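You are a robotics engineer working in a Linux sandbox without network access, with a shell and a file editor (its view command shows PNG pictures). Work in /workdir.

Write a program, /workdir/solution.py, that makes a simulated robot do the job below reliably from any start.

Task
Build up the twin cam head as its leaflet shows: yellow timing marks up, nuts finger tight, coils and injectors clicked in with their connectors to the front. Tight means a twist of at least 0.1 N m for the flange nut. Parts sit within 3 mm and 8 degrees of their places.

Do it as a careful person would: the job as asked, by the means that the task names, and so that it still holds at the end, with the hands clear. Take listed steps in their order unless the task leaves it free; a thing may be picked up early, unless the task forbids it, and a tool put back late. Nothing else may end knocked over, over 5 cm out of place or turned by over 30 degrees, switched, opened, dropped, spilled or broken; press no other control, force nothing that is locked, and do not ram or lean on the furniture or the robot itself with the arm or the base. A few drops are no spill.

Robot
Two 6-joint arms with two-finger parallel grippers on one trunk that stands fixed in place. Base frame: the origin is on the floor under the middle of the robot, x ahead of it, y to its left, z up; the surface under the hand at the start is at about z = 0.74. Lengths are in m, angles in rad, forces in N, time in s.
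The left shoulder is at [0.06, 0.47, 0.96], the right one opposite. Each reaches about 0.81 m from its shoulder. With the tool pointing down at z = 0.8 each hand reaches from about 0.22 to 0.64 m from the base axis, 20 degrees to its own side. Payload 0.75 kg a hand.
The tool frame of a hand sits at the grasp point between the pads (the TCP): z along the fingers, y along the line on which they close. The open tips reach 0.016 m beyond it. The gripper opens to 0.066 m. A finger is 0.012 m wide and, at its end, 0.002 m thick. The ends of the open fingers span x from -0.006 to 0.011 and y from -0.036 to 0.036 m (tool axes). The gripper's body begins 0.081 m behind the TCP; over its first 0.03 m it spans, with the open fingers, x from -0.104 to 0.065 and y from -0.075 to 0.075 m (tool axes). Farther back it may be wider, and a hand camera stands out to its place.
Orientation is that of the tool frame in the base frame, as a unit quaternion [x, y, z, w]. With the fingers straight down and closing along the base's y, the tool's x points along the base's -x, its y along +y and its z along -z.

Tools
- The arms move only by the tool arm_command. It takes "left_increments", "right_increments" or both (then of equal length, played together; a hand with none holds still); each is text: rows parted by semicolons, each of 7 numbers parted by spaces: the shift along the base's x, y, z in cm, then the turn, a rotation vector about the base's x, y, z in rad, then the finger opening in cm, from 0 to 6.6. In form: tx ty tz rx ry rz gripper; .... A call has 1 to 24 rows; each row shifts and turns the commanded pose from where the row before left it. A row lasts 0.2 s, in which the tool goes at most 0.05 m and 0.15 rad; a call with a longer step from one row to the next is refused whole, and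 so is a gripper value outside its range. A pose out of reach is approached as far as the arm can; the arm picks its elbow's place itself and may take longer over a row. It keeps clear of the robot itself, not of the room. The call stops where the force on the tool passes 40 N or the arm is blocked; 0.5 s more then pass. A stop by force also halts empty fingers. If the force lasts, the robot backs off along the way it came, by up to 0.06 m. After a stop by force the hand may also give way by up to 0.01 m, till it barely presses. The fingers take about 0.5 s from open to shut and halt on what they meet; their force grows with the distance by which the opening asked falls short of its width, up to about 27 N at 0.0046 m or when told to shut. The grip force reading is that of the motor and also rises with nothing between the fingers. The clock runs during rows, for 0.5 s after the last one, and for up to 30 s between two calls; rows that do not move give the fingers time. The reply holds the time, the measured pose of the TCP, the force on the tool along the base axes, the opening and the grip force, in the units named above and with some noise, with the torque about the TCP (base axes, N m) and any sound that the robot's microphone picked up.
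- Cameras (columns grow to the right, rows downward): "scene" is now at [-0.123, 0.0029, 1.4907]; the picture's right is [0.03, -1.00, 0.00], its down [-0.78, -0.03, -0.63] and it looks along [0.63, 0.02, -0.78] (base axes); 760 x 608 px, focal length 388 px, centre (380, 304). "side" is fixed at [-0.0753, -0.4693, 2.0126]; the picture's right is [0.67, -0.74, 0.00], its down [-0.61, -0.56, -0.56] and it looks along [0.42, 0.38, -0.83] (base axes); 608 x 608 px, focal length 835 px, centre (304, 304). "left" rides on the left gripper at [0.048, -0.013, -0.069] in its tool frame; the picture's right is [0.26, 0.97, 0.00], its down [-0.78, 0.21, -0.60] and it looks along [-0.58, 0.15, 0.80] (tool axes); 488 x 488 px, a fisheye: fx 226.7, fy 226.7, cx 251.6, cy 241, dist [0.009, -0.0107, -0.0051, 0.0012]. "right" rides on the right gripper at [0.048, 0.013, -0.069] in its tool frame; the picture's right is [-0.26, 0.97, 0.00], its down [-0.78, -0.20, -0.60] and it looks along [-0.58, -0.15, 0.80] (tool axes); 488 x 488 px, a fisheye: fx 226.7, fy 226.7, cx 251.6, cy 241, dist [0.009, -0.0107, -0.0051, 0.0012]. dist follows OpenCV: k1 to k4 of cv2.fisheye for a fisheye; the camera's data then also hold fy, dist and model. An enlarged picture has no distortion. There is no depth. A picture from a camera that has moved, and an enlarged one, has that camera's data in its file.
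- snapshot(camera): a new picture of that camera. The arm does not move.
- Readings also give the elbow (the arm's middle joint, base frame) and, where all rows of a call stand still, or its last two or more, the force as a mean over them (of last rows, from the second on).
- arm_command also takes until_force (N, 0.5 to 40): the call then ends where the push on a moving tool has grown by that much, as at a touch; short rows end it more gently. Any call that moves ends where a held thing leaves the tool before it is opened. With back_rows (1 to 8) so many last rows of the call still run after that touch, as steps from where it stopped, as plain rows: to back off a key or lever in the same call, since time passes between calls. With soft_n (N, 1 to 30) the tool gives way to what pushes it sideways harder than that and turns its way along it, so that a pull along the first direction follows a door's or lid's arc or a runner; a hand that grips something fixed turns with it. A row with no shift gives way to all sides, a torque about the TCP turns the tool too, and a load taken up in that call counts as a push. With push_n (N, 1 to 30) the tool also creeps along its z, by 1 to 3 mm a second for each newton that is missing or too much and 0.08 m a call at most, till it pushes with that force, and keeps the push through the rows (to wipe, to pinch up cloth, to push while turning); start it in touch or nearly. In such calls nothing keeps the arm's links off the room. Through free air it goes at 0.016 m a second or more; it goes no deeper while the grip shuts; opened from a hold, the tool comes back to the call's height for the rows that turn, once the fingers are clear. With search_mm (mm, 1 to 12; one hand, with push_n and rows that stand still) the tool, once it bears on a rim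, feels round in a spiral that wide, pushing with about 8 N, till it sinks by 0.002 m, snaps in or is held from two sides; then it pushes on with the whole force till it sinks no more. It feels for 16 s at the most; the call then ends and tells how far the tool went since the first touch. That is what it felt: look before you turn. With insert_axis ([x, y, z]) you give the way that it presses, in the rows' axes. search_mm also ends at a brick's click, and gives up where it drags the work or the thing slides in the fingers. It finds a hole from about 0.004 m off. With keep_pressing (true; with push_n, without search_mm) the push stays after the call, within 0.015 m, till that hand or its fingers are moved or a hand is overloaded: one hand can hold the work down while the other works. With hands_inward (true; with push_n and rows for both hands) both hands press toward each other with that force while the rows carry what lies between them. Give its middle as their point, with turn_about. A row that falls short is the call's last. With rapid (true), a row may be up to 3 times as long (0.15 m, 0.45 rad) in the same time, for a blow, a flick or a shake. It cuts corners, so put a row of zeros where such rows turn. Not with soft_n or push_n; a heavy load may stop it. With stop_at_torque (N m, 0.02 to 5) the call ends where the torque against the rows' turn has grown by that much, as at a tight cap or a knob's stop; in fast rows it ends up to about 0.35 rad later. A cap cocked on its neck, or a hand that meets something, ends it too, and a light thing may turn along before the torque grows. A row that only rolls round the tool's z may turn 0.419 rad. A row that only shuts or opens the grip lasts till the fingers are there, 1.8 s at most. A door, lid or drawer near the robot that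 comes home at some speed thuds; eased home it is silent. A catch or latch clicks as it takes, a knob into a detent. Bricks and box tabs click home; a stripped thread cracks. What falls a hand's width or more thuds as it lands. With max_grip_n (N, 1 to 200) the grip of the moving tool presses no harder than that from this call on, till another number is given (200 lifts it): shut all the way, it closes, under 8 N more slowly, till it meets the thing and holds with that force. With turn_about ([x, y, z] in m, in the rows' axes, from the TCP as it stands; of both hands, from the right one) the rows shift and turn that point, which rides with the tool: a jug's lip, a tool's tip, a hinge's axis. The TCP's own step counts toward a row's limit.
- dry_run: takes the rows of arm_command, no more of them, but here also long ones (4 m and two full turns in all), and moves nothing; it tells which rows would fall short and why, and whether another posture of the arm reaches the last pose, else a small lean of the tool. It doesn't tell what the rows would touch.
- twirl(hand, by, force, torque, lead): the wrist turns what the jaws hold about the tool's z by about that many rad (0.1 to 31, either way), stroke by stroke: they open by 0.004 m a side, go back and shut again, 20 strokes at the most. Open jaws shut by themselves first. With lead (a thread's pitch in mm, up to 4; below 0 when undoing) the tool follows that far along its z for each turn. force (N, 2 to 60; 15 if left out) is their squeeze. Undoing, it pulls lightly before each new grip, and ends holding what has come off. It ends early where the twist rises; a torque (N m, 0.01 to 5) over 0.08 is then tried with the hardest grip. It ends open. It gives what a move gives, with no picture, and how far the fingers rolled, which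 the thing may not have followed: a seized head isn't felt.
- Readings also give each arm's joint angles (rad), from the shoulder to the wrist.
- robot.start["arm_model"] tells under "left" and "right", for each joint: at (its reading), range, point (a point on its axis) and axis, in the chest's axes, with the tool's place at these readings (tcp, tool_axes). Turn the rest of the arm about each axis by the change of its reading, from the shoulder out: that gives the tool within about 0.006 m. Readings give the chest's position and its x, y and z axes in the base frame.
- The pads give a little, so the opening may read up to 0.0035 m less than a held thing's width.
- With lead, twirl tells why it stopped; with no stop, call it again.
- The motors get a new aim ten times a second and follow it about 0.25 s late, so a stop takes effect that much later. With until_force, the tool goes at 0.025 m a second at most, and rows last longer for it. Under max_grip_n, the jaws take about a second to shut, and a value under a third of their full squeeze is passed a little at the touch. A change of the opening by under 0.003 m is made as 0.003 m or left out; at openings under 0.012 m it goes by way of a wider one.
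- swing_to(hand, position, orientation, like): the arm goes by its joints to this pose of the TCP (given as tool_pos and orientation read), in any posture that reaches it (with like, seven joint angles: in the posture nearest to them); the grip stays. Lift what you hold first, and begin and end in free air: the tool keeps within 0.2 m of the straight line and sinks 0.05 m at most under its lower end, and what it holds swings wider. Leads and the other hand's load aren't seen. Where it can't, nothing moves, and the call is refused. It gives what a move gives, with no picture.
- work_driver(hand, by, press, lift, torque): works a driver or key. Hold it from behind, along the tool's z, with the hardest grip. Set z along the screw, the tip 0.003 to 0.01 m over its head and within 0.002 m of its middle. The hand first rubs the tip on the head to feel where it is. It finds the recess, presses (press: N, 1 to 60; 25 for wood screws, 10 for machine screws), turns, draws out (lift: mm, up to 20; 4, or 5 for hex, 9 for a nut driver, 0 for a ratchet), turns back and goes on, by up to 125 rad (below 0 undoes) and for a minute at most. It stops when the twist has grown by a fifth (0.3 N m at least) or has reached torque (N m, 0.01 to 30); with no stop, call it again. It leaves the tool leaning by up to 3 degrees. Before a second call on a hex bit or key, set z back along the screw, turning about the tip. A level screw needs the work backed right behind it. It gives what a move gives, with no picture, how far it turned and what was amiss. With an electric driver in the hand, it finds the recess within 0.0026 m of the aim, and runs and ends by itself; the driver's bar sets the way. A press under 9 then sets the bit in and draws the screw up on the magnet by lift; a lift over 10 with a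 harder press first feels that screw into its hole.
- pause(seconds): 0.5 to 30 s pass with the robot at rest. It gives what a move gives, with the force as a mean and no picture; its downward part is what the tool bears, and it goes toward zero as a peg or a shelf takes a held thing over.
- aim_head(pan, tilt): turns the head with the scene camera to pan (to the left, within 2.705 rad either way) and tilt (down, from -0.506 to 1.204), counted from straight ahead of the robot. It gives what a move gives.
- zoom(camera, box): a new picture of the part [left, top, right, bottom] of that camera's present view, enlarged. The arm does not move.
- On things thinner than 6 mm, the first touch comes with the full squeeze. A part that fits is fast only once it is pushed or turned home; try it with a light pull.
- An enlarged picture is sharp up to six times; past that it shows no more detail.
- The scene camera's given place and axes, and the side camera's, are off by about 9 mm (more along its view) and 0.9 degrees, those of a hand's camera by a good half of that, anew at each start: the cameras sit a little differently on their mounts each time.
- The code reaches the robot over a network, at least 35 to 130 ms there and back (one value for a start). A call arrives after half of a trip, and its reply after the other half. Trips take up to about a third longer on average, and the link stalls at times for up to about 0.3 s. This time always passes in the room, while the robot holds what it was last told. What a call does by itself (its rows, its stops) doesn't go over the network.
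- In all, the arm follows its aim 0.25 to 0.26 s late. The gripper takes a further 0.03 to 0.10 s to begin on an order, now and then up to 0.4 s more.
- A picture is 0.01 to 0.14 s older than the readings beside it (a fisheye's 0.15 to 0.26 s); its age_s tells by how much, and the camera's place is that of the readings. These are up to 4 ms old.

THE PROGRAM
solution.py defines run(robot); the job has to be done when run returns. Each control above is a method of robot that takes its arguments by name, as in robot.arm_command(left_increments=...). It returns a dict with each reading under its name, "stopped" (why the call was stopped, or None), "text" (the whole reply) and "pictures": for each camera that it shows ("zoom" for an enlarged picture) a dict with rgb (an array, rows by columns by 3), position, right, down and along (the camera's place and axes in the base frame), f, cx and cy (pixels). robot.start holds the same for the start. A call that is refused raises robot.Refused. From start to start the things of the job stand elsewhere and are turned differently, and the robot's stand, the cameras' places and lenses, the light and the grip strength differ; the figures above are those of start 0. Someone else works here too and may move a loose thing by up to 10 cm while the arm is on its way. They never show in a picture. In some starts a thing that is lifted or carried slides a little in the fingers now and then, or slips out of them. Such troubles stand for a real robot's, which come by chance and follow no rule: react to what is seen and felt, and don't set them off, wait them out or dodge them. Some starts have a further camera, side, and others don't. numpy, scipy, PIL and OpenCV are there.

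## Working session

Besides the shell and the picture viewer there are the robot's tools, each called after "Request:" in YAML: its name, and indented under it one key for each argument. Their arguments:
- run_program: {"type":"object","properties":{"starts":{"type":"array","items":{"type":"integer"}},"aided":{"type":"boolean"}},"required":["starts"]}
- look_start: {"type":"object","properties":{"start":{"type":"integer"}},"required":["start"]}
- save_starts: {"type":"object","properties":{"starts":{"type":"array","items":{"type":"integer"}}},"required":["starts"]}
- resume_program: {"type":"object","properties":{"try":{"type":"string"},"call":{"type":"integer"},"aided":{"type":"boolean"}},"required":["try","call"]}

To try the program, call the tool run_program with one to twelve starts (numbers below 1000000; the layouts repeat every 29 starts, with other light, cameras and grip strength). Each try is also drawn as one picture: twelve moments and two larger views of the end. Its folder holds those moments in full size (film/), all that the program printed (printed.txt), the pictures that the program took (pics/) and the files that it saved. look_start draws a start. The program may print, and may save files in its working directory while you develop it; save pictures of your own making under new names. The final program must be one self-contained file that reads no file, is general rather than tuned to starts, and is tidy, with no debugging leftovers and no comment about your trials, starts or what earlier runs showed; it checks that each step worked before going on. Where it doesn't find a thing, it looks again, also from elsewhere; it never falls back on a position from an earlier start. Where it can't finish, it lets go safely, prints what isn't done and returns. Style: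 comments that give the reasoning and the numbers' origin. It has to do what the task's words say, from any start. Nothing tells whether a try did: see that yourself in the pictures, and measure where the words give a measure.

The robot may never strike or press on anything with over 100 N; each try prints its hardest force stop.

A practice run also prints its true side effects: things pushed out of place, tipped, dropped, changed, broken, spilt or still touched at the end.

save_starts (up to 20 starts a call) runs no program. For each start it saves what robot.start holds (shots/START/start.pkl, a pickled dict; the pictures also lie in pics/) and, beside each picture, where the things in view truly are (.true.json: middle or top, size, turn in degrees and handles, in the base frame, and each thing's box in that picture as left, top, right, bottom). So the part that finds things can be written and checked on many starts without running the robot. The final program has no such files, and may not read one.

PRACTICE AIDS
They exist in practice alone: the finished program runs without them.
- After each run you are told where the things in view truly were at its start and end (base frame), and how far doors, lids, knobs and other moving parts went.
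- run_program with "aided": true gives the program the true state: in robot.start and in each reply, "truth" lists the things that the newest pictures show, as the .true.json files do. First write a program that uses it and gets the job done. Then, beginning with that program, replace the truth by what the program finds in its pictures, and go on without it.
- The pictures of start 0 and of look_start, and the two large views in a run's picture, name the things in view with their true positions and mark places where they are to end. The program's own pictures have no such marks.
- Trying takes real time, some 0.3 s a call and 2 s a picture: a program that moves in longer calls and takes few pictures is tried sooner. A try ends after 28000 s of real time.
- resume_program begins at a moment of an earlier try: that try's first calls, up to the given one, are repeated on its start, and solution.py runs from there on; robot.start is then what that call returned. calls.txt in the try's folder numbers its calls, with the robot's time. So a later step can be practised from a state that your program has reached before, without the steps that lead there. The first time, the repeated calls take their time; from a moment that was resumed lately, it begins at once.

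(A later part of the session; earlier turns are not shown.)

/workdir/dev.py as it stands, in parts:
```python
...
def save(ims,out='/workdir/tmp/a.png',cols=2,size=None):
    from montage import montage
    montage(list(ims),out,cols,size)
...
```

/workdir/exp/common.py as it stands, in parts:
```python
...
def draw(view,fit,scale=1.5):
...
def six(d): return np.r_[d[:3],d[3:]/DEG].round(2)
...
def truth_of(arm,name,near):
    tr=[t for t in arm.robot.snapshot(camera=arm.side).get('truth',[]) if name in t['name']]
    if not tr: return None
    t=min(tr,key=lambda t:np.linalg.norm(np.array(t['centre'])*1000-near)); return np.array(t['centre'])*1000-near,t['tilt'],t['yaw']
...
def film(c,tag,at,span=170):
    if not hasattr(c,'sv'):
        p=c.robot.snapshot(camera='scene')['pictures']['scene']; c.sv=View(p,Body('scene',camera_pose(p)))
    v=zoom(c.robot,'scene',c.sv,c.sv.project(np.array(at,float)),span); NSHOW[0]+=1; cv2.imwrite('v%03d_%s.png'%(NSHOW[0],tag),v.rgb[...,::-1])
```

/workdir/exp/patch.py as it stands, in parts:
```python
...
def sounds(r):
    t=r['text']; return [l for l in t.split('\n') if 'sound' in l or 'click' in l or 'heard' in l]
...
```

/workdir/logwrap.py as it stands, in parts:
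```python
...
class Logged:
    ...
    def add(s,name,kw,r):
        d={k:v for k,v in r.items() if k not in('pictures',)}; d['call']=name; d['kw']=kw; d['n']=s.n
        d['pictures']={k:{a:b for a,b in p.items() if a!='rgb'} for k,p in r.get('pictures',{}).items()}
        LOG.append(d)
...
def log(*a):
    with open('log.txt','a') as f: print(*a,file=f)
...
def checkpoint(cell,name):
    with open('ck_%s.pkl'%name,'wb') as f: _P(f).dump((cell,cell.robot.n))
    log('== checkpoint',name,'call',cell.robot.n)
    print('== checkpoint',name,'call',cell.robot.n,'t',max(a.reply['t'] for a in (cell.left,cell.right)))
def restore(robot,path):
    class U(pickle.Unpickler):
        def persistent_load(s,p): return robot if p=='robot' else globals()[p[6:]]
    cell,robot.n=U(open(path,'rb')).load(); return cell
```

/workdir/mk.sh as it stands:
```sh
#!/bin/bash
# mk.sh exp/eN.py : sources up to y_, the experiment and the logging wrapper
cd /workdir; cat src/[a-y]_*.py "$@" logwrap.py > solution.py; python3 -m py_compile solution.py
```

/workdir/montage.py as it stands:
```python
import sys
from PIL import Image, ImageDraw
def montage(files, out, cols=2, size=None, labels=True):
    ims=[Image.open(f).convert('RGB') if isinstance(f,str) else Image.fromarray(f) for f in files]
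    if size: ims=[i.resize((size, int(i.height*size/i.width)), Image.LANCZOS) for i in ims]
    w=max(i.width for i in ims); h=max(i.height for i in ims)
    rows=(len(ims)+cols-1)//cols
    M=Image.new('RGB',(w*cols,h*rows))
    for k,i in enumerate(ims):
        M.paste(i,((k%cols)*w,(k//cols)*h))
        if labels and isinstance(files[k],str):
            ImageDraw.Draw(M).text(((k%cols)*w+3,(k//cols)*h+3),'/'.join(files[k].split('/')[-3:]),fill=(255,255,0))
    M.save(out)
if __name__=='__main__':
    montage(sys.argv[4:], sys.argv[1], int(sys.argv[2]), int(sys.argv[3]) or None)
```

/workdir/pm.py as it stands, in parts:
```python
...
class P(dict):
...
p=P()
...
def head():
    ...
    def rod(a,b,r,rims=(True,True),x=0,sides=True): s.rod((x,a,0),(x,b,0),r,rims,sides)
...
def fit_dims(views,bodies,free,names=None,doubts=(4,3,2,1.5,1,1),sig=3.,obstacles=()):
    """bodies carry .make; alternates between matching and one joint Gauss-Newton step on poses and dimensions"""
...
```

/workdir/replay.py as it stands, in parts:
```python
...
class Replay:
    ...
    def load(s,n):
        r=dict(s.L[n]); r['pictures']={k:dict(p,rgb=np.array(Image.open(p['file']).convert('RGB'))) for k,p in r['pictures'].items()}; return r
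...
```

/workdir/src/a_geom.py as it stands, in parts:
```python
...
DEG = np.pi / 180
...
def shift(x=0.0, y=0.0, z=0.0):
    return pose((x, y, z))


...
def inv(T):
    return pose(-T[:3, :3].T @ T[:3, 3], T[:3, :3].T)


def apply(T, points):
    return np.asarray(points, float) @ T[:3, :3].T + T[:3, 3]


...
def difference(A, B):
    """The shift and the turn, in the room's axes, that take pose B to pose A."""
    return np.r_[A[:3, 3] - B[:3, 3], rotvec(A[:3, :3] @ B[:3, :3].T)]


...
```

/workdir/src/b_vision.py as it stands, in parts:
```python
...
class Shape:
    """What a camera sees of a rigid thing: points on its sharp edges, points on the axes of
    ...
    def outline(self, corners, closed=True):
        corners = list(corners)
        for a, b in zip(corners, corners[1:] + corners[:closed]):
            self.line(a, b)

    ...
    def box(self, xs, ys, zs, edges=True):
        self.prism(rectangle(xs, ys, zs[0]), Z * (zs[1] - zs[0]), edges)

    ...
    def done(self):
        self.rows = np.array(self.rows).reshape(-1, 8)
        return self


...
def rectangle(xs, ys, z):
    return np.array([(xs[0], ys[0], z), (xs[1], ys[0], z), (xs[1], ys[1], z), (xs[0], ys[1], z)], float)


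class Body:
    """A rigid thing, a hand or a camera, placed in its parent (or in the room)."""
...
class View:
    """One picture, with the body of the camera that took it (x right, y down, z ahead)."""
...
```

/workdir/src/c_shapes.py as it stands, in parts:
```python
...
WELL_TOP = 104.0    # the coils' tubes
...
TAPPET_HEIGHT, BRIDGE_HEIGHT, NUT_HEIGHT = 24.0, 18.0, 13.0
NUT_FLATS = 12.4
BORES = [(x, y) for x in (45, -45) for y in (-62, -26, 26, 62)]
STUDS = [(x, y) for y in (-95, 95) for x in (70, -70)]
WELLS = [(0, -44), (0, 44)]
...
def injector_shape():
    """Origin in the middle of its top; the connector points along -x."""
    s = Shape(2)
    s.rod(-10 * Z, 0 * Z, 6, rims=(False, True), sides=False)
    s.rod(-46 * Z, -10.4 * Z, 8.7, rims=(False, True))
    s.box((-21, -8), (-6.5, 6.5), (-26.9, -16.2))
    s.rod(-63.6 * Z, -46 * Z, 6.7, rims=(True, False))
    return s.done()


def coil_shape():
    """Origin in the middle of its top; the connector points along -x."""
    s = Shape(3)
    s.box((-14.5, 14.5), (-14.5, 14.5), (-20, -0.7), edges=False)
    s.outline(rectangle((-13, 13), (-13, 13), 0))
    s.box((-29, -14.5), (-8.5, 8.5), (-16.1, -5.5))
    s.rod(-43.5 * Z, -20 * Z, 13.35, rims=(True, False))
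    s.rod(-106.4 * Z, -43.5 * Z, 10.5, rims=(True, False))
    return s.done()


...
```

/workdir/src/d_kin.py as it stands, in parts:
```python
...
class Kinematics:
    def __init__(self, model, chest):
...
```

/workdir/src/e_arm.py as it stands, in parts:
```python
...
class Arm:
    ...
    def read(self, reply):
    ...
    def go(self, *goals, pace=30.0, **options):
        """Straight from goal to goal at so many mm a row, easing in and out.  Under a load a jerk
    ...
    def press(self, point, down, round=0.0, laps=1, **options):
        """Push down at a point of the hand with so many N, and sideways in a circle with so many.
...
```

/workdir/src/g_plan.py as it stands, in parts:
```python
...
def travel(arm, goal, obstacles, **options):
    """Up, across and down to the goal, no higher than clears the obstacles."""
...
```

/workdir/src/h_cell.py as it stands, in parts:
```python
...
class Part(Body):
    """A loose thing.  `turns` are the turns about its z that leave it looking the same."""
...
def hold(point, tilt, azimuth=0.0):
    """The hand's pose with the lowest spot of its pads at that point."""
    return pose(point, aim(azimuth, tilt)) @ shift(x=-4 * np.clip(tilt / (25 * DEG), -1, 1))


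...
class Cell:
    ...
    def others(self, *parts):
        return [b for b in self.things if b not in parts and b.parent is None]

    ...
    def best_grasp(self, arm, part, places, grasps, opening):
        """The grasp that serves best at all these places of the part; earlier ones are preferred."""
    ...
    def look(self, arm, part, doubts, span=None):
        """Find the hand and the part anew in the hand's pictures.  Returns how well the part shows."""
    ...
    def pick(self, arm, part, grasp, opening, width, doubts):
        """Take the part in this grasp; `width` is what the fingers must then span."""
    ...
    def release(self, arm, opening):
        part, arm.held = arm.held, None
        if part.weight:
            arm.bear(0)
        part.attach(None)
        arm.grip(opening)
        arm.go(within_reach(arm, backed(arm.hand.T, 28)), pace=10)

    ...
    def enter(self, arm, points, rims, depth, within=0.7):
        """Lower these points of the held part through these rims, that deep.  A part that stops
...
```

View /workdir/tmp/m.png

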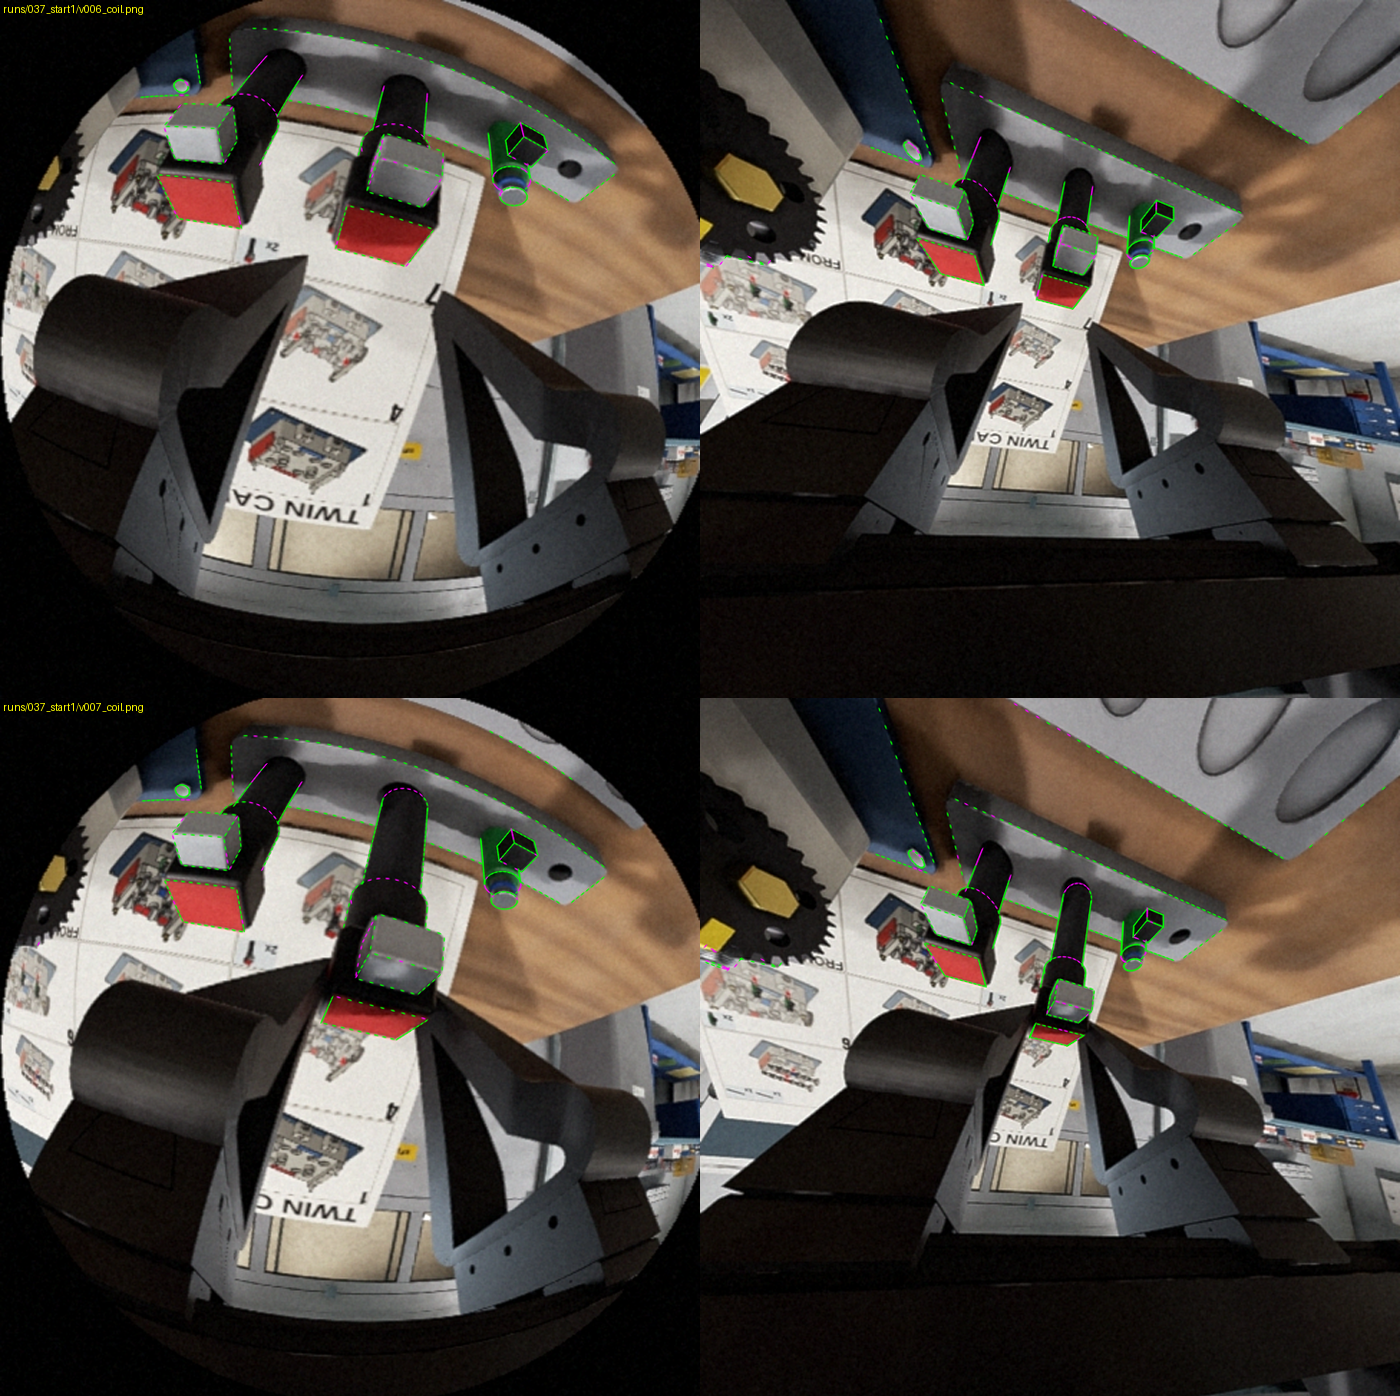

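```bash
cd /workdir && cat > tmp/q4.py <<'EOF'
import sys; sys.path.insert(0,'/workdir')
from pm import *
seen=set()
for r in ('036','037','034'):
  for d in pickle.load(open('runs/%s_start1/log.pkl'%r,'rb')):
    for t in d.get('truth',[]) or []:
        if ('coil' in t['name'] or 'inj' in t['name']) and (t['name'],tuple(t['centre'])) not in seen: seen.add((t['name'],tuple(t['centre']))); print(t)
def coil2():
    s=Shape(3)
    s.box((-14.5, 14.5), (-14.5, 14.5), (-20, -0.7), edges=False)
    s.outline(rectangle((-13, 13), (-13, 13), 0))
    s.box((-29, -14.5), (-8.5, 8.5), (-16.1, -5.5))
    s.rod(p('k_nz',-43.5) * Z, -20 * Z, p('k_nr',13.35), rims=(True, False))
    s.rod(p('k_l',-106.4) * Z, -43.5 * Z, p('k_r',10.3), rims=(True, False))
    return s.done()
def inj2():
    s = Shape(2)
    s.rod(-10 * Z, 0 * Z, 6, rims=(False, True), sides=False)
    s.rod(p('j_z',-46) * Z, -10.4 * Z, p('j_br',8.7), rims=(True, True))
    s.box((-21, -8), (-6.5, 6.5), (-26.9, -16.2))
    s.rod(p('j_l',-63.6) * Z, -46 * Z, p('j_r',6.7), rims=(True, False))
    return s.done()
ims=[]
for mk,ns,names in ((coil2,('k0R','k0L'),['k_nz','k_nr','k_l','k_r']),(inj2,('i0R','i0L'),['j_z','j_br','j_l','j_r'])):
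    vs=[]
    for n in ns:
        rgb,f,c,T=pickle.load(open('runs/037_start1/%s.pkl'%n,'rb'))
        vs.append(View(dict(rgb=rgb,f=f,cx=c[0],cy=c[1]),Body('c',T)))
    b=Body('b',np.eye(4)); b.make=mk
    if mk is coil2: vs=vs[:1]
    print(fit_dims(vs,[b],{v.camera:np.array([1,1,1,.01,.01,.01]) for v in vs},names,doubts=(6,4,3,2,1.5,1,1),sig=2))
    ims+=[draw(v,[b],scale=1.5) for v in vs]
save(ims,'tmp/m.png',3,600)
EOF
python3 tmp/q4.py
```

```text
{'name': 'ignition coil', 'centre': [0.649, 0.325, 0.796], 'size': [0.03, 0.045, 0.106], 'yaw': -90.0, 'tilt': 0, 'foot_top_z': [0.743, 0.849]}
{'k_nz': (np.float64(-43.62408182379467), np.float64(0.3863103498162542)), 'k_nr': (np.float64(13.432071104204303), np.float64(0.2117756604351237)), 'k_l': (np.float64(-105.47799603616416), np.float64(0.7292985150531174)), 'k_r': (np.float64(10.522264500683928), np.float64(0.1178078816130494))}
{'j_z': (np.float64(-45.436667075269604), np.float64(0.20902791247506597)), 'j_br': (np.float64(8.720102984736467), np.float64(0.05816097956539933)), 'j_l': (np.float64(-63.343210321897345), np.float64(0.5555677582493225)), 'j_r': (np.float64(11.259185711690852), np.float64(0.1733982314833344))}
```

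View /workdir/tmp/m.png

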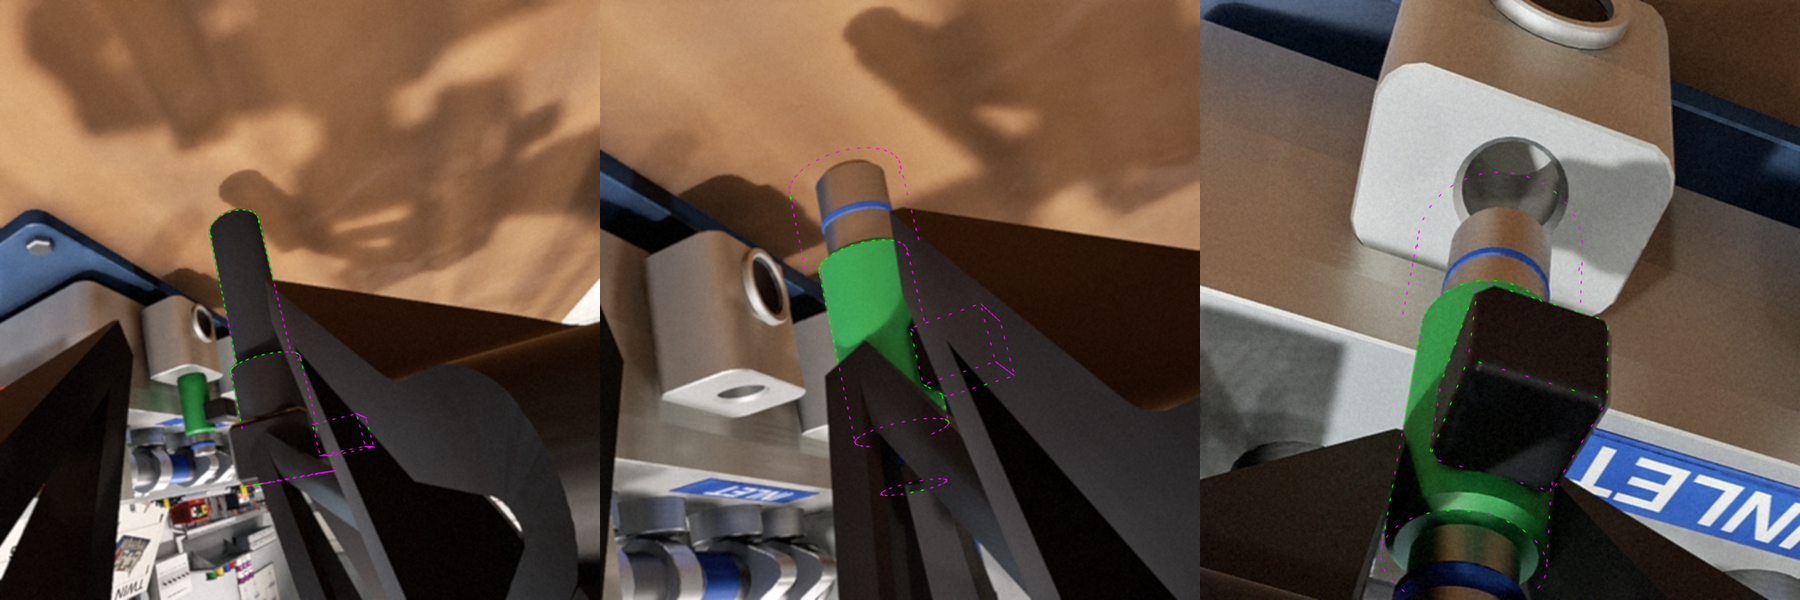

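```bash
cd /workdir && python3 - <<'EOF'
p='src/c_shapes.py'; s=open(p).read()
s=s.replace("s.rod(-63.6 * Z, -46 * Z, 6.7, rims=(True, False))","s.rod(-INJECTOR_LENGTH * Z, -45.6 * Z, 6.6, rims=(True, False))")
s=s.replace("s.rod(-46 * Z, -10.4 * Z, 8.7, rims=(False, True))","s.rod(-45.6 * Z, -10.4 * Z, 8.7)")
s=s.replace("s.rod(-106.4 * Z, -43.5 * Z, 10.5, rims=(True, False))","s.rod(-COIL_LENGTH * Z, -43.5 * Z, 10.5, rims=(True, False))")
s=s.replace("NUT_FLATS = 12.4\n","NUT_FLATS = 12.4\nINJECTOR_LENGTH, COIL_LENGTH = 63.5, 106.1\n")
open(p,'w').write(s)
EOF
cat > exp/e19.py <<'EOF'
def experiment(robot):
    c=restore(robot,'/workdir/runs/029_start1/ck_bridges.pkl'); W=c.W; L,R=c.left,c.right; head=c.head
    for name,shape,xy,top,ln,gz,wd,dep in (('k0',coil_shape,WELLS[0],WELL_TOP,COIL_LENGTH,-14,29,62),('k1',coil_shape,WELLS[1],WELL_TOP,COIL_LENGTH,-14,29,62)):
        s=W[name]; s.shape=shape(); Part.__init__(s,s.name,s.T,s.shape); c.marks.remove(s); mouth=head.T@shift(*xy,top+ln)
        gl,m=c.best_grasp(L,s,[s.T,mouth,shift(z=-dep)@mouth],[hold((0,0,gz),t*DEG) for t in (25,30,35,40,45,50)],wd+12)
        c.pick(L,s,gl,wd+14,wd,[1.5,1.5,1,.02,.02,.05])
        travel(L,shift(490,280,860+ln/2)@inv(s.T),c.others())
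        c.look(L,s,[1,.5,1,.03,.03,.03],span=200)
        travel(L,shift(z=14)@mouth@inv(s.T),c.others())
        tip=np.array([0,0,-ln])
        for k in range(5):
            c.look(L,s,[.3,.1,.3,.002,.002,.005],span=200)
            for h in (10,8):
                L.go(shift(z=h)@mouth@inv(s.T),pace=8); log(' go miss',six(difference(s.world,shift(z=h)@mouth)))
                if np.linalg.norm(difference(s.world,mouth)[3:])<.5*DEG: break
            ok=c.enter(L,tip,apply(mouth,tip),20,within=.5); log('ENTER',ok,six(difference(s.world,mouth)))
            if ok: break
            L.go(shift(z=14)@mouth@inv(s.T),pace=8)
        else: return
        checkpoint(c,'in'+name)
        for d in (35,48,56,60,64,68):
            L.go(shift(z=-d)@mouth@inv(s.T),pace=6,free=False); log(' down',d,six(difference(s.world,mouth)),L.force,sounds(L.reply))
            if difference(s.world,mouth)[2]>-d+4: break
        for F in (6,10,14,18,22,26,30):
            L.press(apply(s.T,(0,0,-40)),F); log(' press',F,six(difference(s.world,mouth)),L.force,sounds(L.reply),L.reply['stopped'])
            if sounds(L.reply): break
        L.press(apply(s.T,(0,0,-40)),2); log(' eased',six(difference(s.world,mouth)),L.force)
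        c.release(L,wd+12); c.look(L,s,[.5,.5,3,.01,.01,.05]); log(' lies',six(difference(s.T,mouth)),truth_of(L,'coil',mouth[:3,3]))
        film(c,name,s.T[:3,3]-20*Z,70)
EOF
./mk.sh exp/common.py exp/patch.py exp/e19.py
```

```text
(no output)
```

Request:
resume_program:
  try: "029_start1"
  call: 440
  aided: true

```text
start 1: the program ran to its end; ended at 854 s after 96 calls; force stops 0; side effects: none; picture: runs/038_start1/film.png
truly, at the start (base frame, m): bucket tappet middle [0.525, 0.325, 0.755], turned -90.0 degrees; bucket tappet middle [0.525, 0.377, 0.755], turned -90.0 degrees; bucket tappet middle [0.525, 0.429, 0.755], turned -90.0 degrees; bucket tappet middle [0.525, 0.481, 0.755], turned -90.0 degrees; bucket tappet middle [0.581, 0.325, 0.755], turned -90.0 degrees; bucket tappet middle [0.581, 0.377, 0.755], turned -90.0 degrees; bucket tappet middle [0.581, 0.429, 0.755], turned -90.0 degrees; bucket tappet middle [0.581, 0.481, 0.755], turned -90.0 degrees; blue banded camshaft middle [0.619, -0.18, 0.773], turned -90.0 degrees; red banded camshaft middle [0.683, -0.18, 0.773], turned -90.0 degrees; bearing bridge middle [0.557, -0.137, 0.749], turned 0.0 degrees; bearing bridge middle [0.431, -0.155, 0.749], turned -35.0 degrees; flange nut middle [0.543, -0.244, 0.746], turned -82.0 degrees; flange nut middle [0.621, -0.342, 0.746], turned -93.0 degrees; flange nut middle [0.541, -0.296, 0.746], turned -99.0 degrees; flange nut middle [0.37, -0.285, 0.746], turned -67.0 degrees
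truly, at the end (base frame, m): bucket tappet middle [0.55, 0.063, 0.823], turned -90.0 degrees; bucket tappet middle [0.55, 0.099, 0.823], turned 180.0 degrees; bucket tappet middle [0.55, 0.151, 0.823], turned -120.0 degrees; bucket tappet middle [0.55, 0.187, 0.823], turned -165.0 degrees; bucket tappet middle [0.64, 0.063, 0.823], turned -75.0 degrees; bucket tappet middle [0.64, 0.099, 0.823], turned 180.0 degrees; bucket tappet middle [0.64, 0.151, 0.823], turned -150.0 degrees; bucket tappet middle [0.64, 0.187, 0.823], turned -104.0 degrees; blue banded camshaft middle [0.55, 0.131, 0.85], turned -90.0 degrees; red banded camshaft middle [0.64, 0.131, 0.85], turned -90.0 degrees; bearing bridge middle [0.595, 0.22, 0.859], turned 90.0 degrees; bearing bridge middle [0.595, 0.03, 0.859], turned 90.0 degrees; flange nut middle [0.543, -0.244, 0.746], turned -82.0 degrees; flange nut middle [0.621, -0.342, 0.746], turned -93.0 degrees; flange nut middle [0.541, -0.296, 0.746], turned -99.0 degrees; flange nut middle [0.37, -0.285, 0.746], turned -67.0 degrees
== checkpoint ink0 call 472 t 766.6
== checkpoint ink1 call 517 t 828.4
```

```bash
cd /workdir && cat runs/038_start1/log.txt | cut -c1-220; ls runs/038_start1/*.png
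```

```text
 grasp coil left merit 0.35 tool [ 0.64  0.   -0.77] [  3.06   0.   -11.43]
  look coil marks 0.86 part 0.79 [-0.4   0.2   0.21 -0.18 -0.3   0.7 ]
  at [-0.85  0.36 -0.79  0.19  1.12 -0.21]
  grip 29.5 [-0.82 -0.04 -0.78 -0.24  1.18 -0.01]
  lifted [-3.1   0.35 19.42 -0.02  1.82 -0.11] [ 0.4  0.5 -7.1] None
  look coil marks 0.78 part 0.69 [ 0.66  0.06 -0.32  0.15 -0.7  -1.04]
  look coil marks 0.73 part 0.71 [-0.12 -0.04  0.03 -0.03  0.1   0.05]
 go miss [-1.33 -0.57 -3.98  0.07  0.55 -0.03]
 go miss [-0.23 -0.28 -1.2  -0.23  0.23  0.06]
   poised [ 0.54 -0.14  2.83]
   down [ 0.92 -0.38 -2.28] -0.7
   down [ 0.57  0.14 -7.41] -1.3
   down [  0.43   0.14 -12.61] -1.1
   down [  0.36  -0.14 -16.11] -1.7
   down [  0.31  -0.14 -20.11] -1.6
ENTER True [ -0.25   1.19 -20.12  -0.72  -0.3    0.64]
== checkpoint ink0 call 472
 down 35 [ -0.22   0.48 -34.17  -0.34  -0.23   0.24] [0.2 0.2 1.1] []
 down 48 [  0.21  -0.16 -46.47  -0.13  -0.05  -0.16] [ 1.7 -0.3  1. ] []
 down 56 [  0.03   0.09 -53.67  -0.12  -0.07  -0.07] [ 1.5 -0.2  1.8] []
 down 60 [  0.03  -0.18 -58.45  -0.15  -0.1   -0.18] [ 1.6 -0.6  1.2] []
 down 64 [  0.31  -0.08 -58.73  -0.18  -0.26  -0.14] [-0.4  0.4  4.6] []
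 press 6 [  0.32  -0.11 -58.9   -0.14  -0.34  -0.19] [ 6.6 -7.8  8.4] [] None
 press 10 [ -0.02   0.29 -58.92  -0.16  -0.17  -0.05] [ 0.1  1.5 10.1] [] None
 press 14 [  0.22   0.84 -58.85  -0.4   -0.07   0.  ] [ 5.3 -2.9 12.7] [] None
 press 18 [  0.11   1.22 -58.89  -0.64   0.08   0.16] [ 15.5 -13.   17.4] [] None
 press 22 [  0.1    1.3  -59.02  -0.82   0.16   0.19] [ 7.3 -3.1 19.7] [] None
 press 26 [ -0.03   1.27 -59.09  -1.     0.31   0.24] [ 17.3 -13.9  21.8] [] None
 press 30 [ -0.06   1.45 -59.34  -1.22   0.5    0.34] [ 18.6 -14.7  26.3] [] None
 eased [ -0.1    0.87 -58.91  -1.24   0.31   0.04] [-1.5  0.7  4.6]
  look coil marks 0.73 part 0.77 [-0.44 -1.25  0.93  0.72 -0.31  2.1 ]
 lies [ -0.53  -0.36 -57.95  -0.52   0.02   2.14] None
 grasp coil left merit 0.95 tool [ 0.42  0.   -0.91] [  3.63   0.   -12.31]
  look coil marks 0.87 part 0.76 [-0.6  -0.73  0.63  0.45  0.38  1.26]
  at [ 0.32 -0.14  1.19 -0.12 -0.05 -0.17]
  grip 29.5 [ 0.4  -0.18  0.71 -0.1  -0.11 -0.25]
  lifted [-1.6   0.82 21.8  -0.01  0.39 -0.19] [ 0.  -0.9 -6.3] None
  look coil marks 0.73 part 0.70 [ 0.55  0.03 -0.53 -0.02 -1.47 -0.63]
  look coil marks 0.77 part 0.69 [-0.04 -0.05  0.02 -0.06  0.04 -0.08]
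 go miss [-0.86  1.08 -1.51  0.1   0.3   0.04]
   poised [-0.35 -0.    2.09]
   down [ 0.06 -0.24 -3.03] -0.4
   down [-0.07 -0.18 -7.2 ] -0.4
   down [ -0.06  -0.23 -11.02] -0.9
   down [  0.25  -0.28 -13.84] 0.4
   down [  0.56  -0.39 -16.93] -0.1
   down [  0.16  -0.16 -21.84] -1.0
ENTER True [ -0.35   0.44 -21.85  -0.32  -0.28  -0.38]
== checkpoint ink1 call 517
 down 35 [ -0.31   0.1  -34.47  -0.17  -0.11   0.05] [ 1.8 -0.4  1.4] []
 down 48 [ -0.3   -0.14 -48.07  -0.12  -0.1   -0.05] [ 1.8 -1.3  1.6] []
 down 56 [  0.06  -0.22 -55.53  -0.1   -0.13  -0.08] [ 1.6 -0.6  1. ] []
 down 60 [  0.26  -0.68 -58.19   0.02  -0.33  -0.2 ] [ 4.  -3.3  7.3] []
 down 64 [  0.4   -0.64 -58.21  -0.09  -0.32  -0.15] [ 1.2 -2.5  8.2] []
 press 6 [  0.18  -0.32 -58.18  -0.22  -0.41  -0.1 ] [ 4.3 -2.   8.8] [] None
 press 10 [ -0.12   0.19 -58.17  -0.31  -0.31   0.14] [ 7.  -4.  12.8] [] None
 press 14 [ -0.4    0.38 -58.22  -0.47  -0.15   0.29] [ 7.1 -4.5 14.1] [] None
 press 18 [ -0.51   0.56 -58.29  -0.68  -0.03   0.4 ] [ 6.8 -3.8 18.2] [] None
 press 22 [ -0.72   0.96 -58.49  -0.93  -0.01   0.4 ] [ 4.6 -2.  19.3] [] None
 press 26 [ -0.83   1.05 -58.48  -1.05   0.04   0.47] [14.4 -9.  23.7] [] None
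 press 30 [ -0.89   1.05 -58.6   -1.32   0.13   0.4 ] [14.9 -7.9 25.4] [] None
 eased [ -1.03   0.48 -58.39  -1.25  -0.08   0.12] [-1.3  0.3  7.4]
  look coil marks 0.78 part 0.76 [ 0.29 -1.42  1.38  0.42 -0.18  0.05]
 lies [ -0.74  -0.91 -56.98  -0.84  -0.26   0.17] None
runs/038_start1/film.png
runs/038_start1/v001_coil.png
runs/038_start1/v002_coil.png
runs/038_start1/v003_coil.png
runs/038_start1/v004_coil.png
runs/038_start1/v005_k0.png
runs/038_start1/v006_coil.png
runs/038_start1/v007_coil.png
runs/038_start1/v008_coil.png
runs/038_start1/v009_coil.png
runs/038_start1/v010_k1.png
```

```bash
cd /workdir && python3 - <<'EOF'
import pickle,re
for r in ('037','038'):
  for d in pickle.load(open('runs/%s_start1/log.pkl'%r,'rb')):
    if 'heard' in d.get('text',''): print(r,d['n'],d.get('heard'),[k for k in d if 'left' not in k and 'right' not in k])
EOF
python3 montage.py tmp/m.png 2 800 runs/038_start1/v005_k0.png runs/038_start1/v010_k1.png runs/038_start1/v004_coil.png runs/038_start1/v009_coil.png
```

```text
037 480 snap ['stopped', 'text', 't', 'chest position', 'chest axes', 'head pan, tilt', 'heard', 'truth', 'call', 'kw', 'n', 'pictures']
```

View /workdir/tmp/m.png

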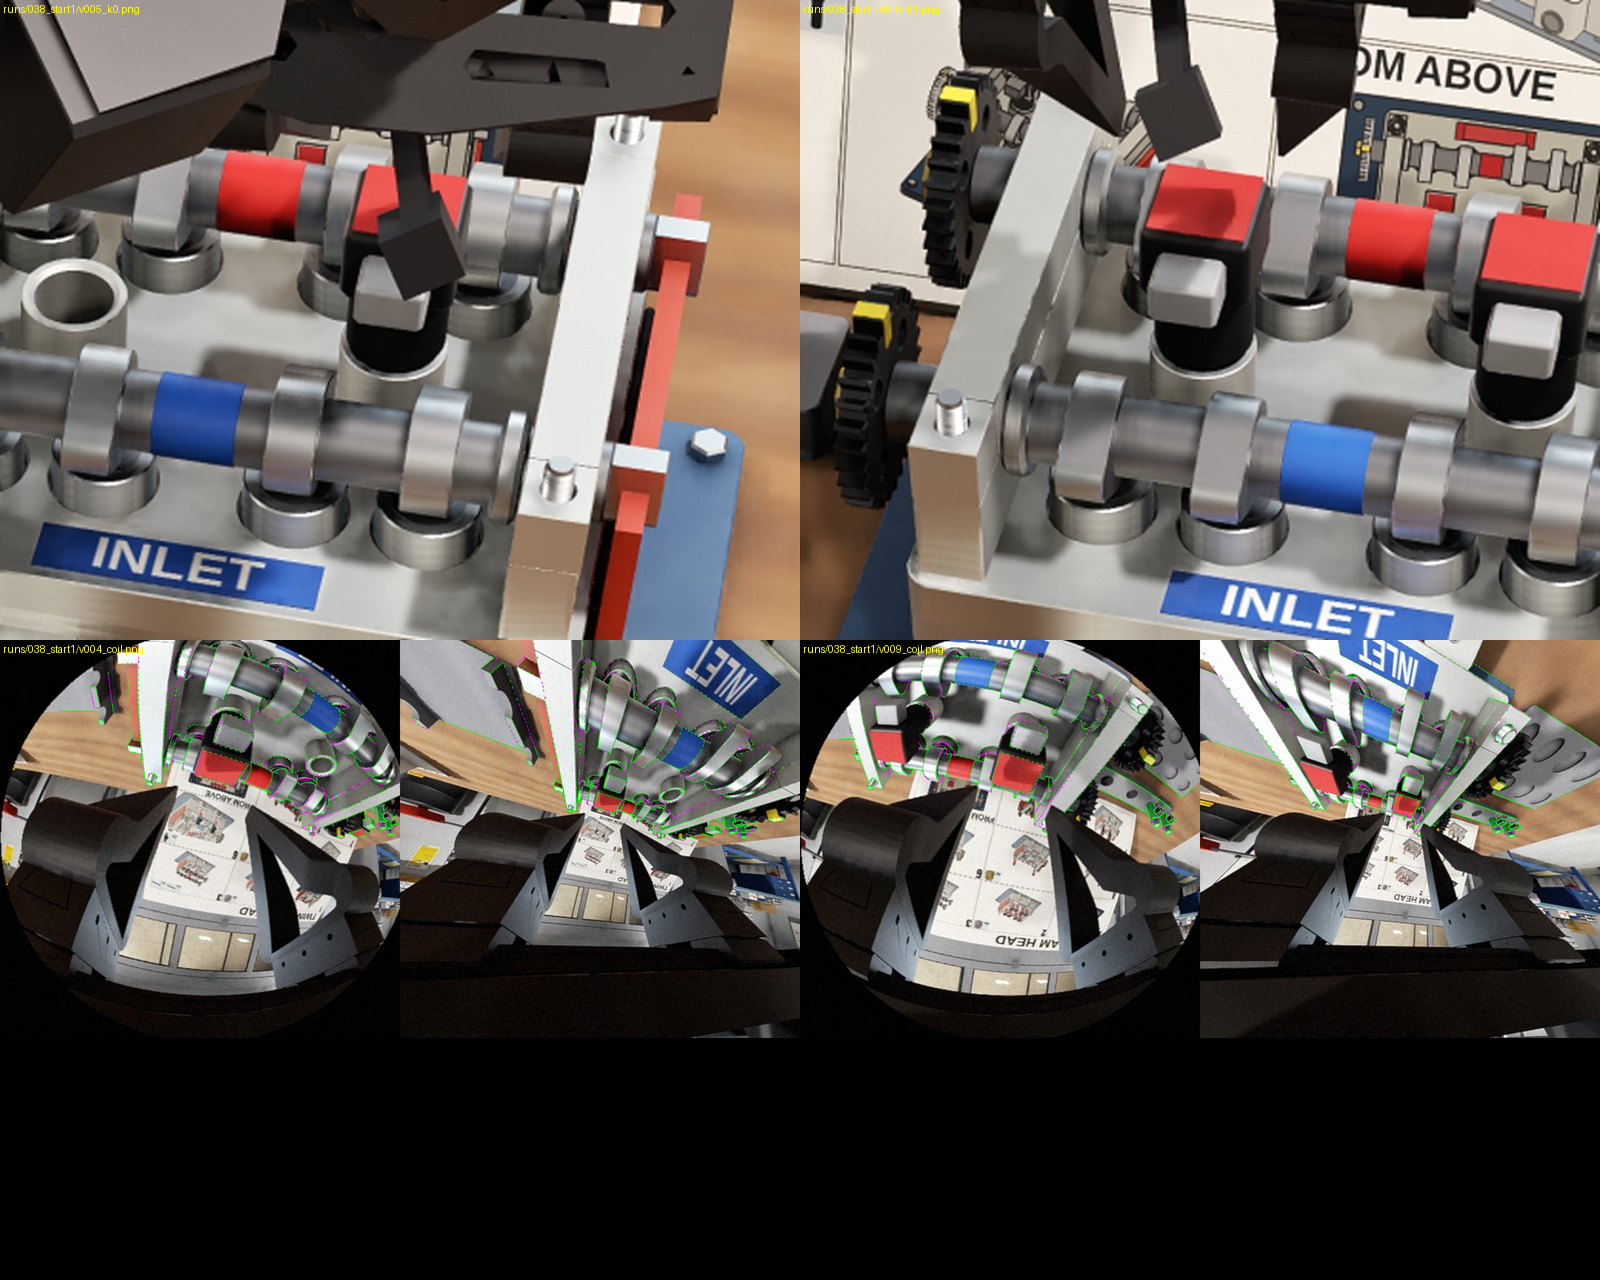

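```bash
cd /workdir && cat > exp/e20.py <<'EOF'
def experiment(robot):
    c=restore(robot,'/workdir/runs/038_start1/ck_ink1.pkl'); W=c.W; L,R=c.left,c.right; head=c.head
    s=W['k1']; mouth=head.T@shift(*WELLS[1],WELL_TOP+COIL_LENGTH)
    for d in (45,56,61):
        L.go(shift(z=-d)@mouth@inv(s.T),pace=6,free=False)
    for F in (10,20,26,30,33,36,39,42):
        L.press(apply(s.T,(0,0,-40)),F); log(' press',F,six(difference(s.world,mouth)),L.force,L.reply['left_ft_torque'],sounds(L.reply),L.reply['stopped'],'q',L.q.round(3).tolist())
        if sounds(L.reply) or L.reply['stopped']: break
    L.press(apply(s.T,(0,0,-40)),2); log(' eased',six(difference(s.world,mouth)),L.force)
    c.release(L,41); c.look(L,s,[.5,.5,3,.01,.01,.05]); log(' lies',six(difference(s.T,mouth)),truth_of(L,'coil',mouth[:3,3]))
    film(c,'k',s.T[:3,3]-20*Z,70)
EOF
./mk.sh exp/common.py exp/patch.py exp/e20.py
```

```text
(no output)
```

Request:
resume_program:
  try: "038_start1"
  call: 517

```text
start 1: the program ran to its end; ended at 848 s after 15 calls; force stops 0; side effects: none; picture: runs/039_start1/film.png
truly, at the start (base frame, m): bucket tappet middle [0.525, 0.325, 0.755], turned -90.0 degrees; bucket tappet middle [0.525, 0.377, 0.755], turned -90.0 degrees; bucket tappet middle [0.525, 0.429, 0.755], turned -90.0 degrees; bucket tappet middle [0.525, 0.481, 0.755], turned -90.0 degrees; bucket tappet middle [0.581, 0.325, 0.755], turned -90.0 degrees; bucket tappet middle [0.581, 0.377, 0.755], turned -90.0 degrees; bucket tappet middle [0.581, 0.429, 0.755], turned -90.0 degrees; bucket tappet middle [0.581, 0.481, 0.755], turned -90.0 degrees; blue banded camshaft middle [0.619, -0.18, 0.773], turned -90.0 degrees; red banded camshaft middle [0.683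, -0.18, 0.773], turned -90.0 degrees; bearing bridge middle [0.557, -0.137, 0.749], turned 0.0 degrees; bearing bridge middle [0.431, -0.155, 0.749], turned -35.0 degrees; flange nut middle [0.543, -0.244, 0.746], turned -82.0 degrees; flange nut middle [0.621, -0.342, 0.746], turned -93.0 degrees; flange nut middle [0.541, -0.296, 0.746], turned -99.0 degrees; flange nut middle [0.37, -0.285, 0.746], turned -67.0 degrees
truly, at the end (base frame, m): bucket tappet middle [0.55, 0.063, 0.823], turned -90.0 degrees; bucket tappet middle [0.55, 0.099, 0.823], turned 180.0 degrees; bucket tappet middle [0.55, 0.151, 0.823], turned -120.0 degrees; bucket tappet middle [0.55, 0.187, 0.823], turned -165.0 degrees; bucket tappet middle [0.64, 0.063, 0.823], turned -75.0 degrees; bucket tappet middle [0.64, 0.099, 0.823], turned 180.0 degrees; bucket tappet middle [0.64, 0.151, 0.823], turned -150.0 degrees; bucket tappet middle [0.64, 0.187, 0.823], turned -104.0 degrees; blue banded camshaft middle [0.55, 0.131, 0.85], turned -90.0 degrees; red banded camshaft middle [0.64, 0.131, 0.85], turned -90.0 degrees; bearing bridge middle [0.595, 0.22, 0.859], turned 90.0 degrees; bearing bridge middle [0.595, 0.03, 0.859], turned 90.0 degrees; flange nut middle [0.543, -0.244, 0.746], turned -82.0 degrees; flange nut middle [0.621, -0.342, 0.746], turned -93.0 degrees; flange nut middle [0.541, -0.296, 0.746], turned -99.0 degrees; flange nut middle [0.37, -0.285, 0.746], turned -67.0 degrees
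```

```bash
cd /workdir && cat runs/039_start1/log.txt | cut -c1-260
```

```text
 press 10 [ -0.56   0.13 -58.19  -0.16  -0.01   0.08] [ 4.  -2.  11.1] [-0.06, -0.3, -0.1] [] None q [0.586, 0.754, 1.017, -0.27, 1.027, 0.661]
 press 20 [ -0.62   0.63 -58.46  -0.53   0.25   0.34] [ 9.8 -6.2 18.7] [-0.16, -0.3, -0.08] [] None q [0.583, 0.753, 1.017, -0.262, 1.027, 0.661]
 press 26 [ -1.02   0.94 -58.58  -0.7    0.49   0.52] [ 7.3 -4.  21.1] [-0.09, -0.56, -0.1] [] None q [0.582, 0.753, 1.017, -0.257, 1.029, 0.661]
 press 30 [ -1.03   1.02 -58.77  -0.99   0.65   0.68] [15.  -9.7 28.1] [0.19, -0.08, 0.06] [] None q [0.58, 0.753, 1.017, -0.251, 1.029, 0.661]
 press 33 [ -1.08   0.23 -59.78  -1.3    0.79   0.61] [ 7.8 -4.1 23.2] [0.0, -0.51, -0.02] ['heard: snap'] None q [0.579, 0.754, 1.018, -0.244, 1.026, 0.658]
 eased [ -0.85  -0.19 -59.89  -1.36   0.53   0.41] [ 5.2 -2.8  5.2]
  look coil marks 0.8 part 0.81 [-0.19 -0.74  1.76  0.14 -0.21 -0.27]
 lies [ -1.01  -0.9  -58.1   -1.21   0.32   0.14] None
```

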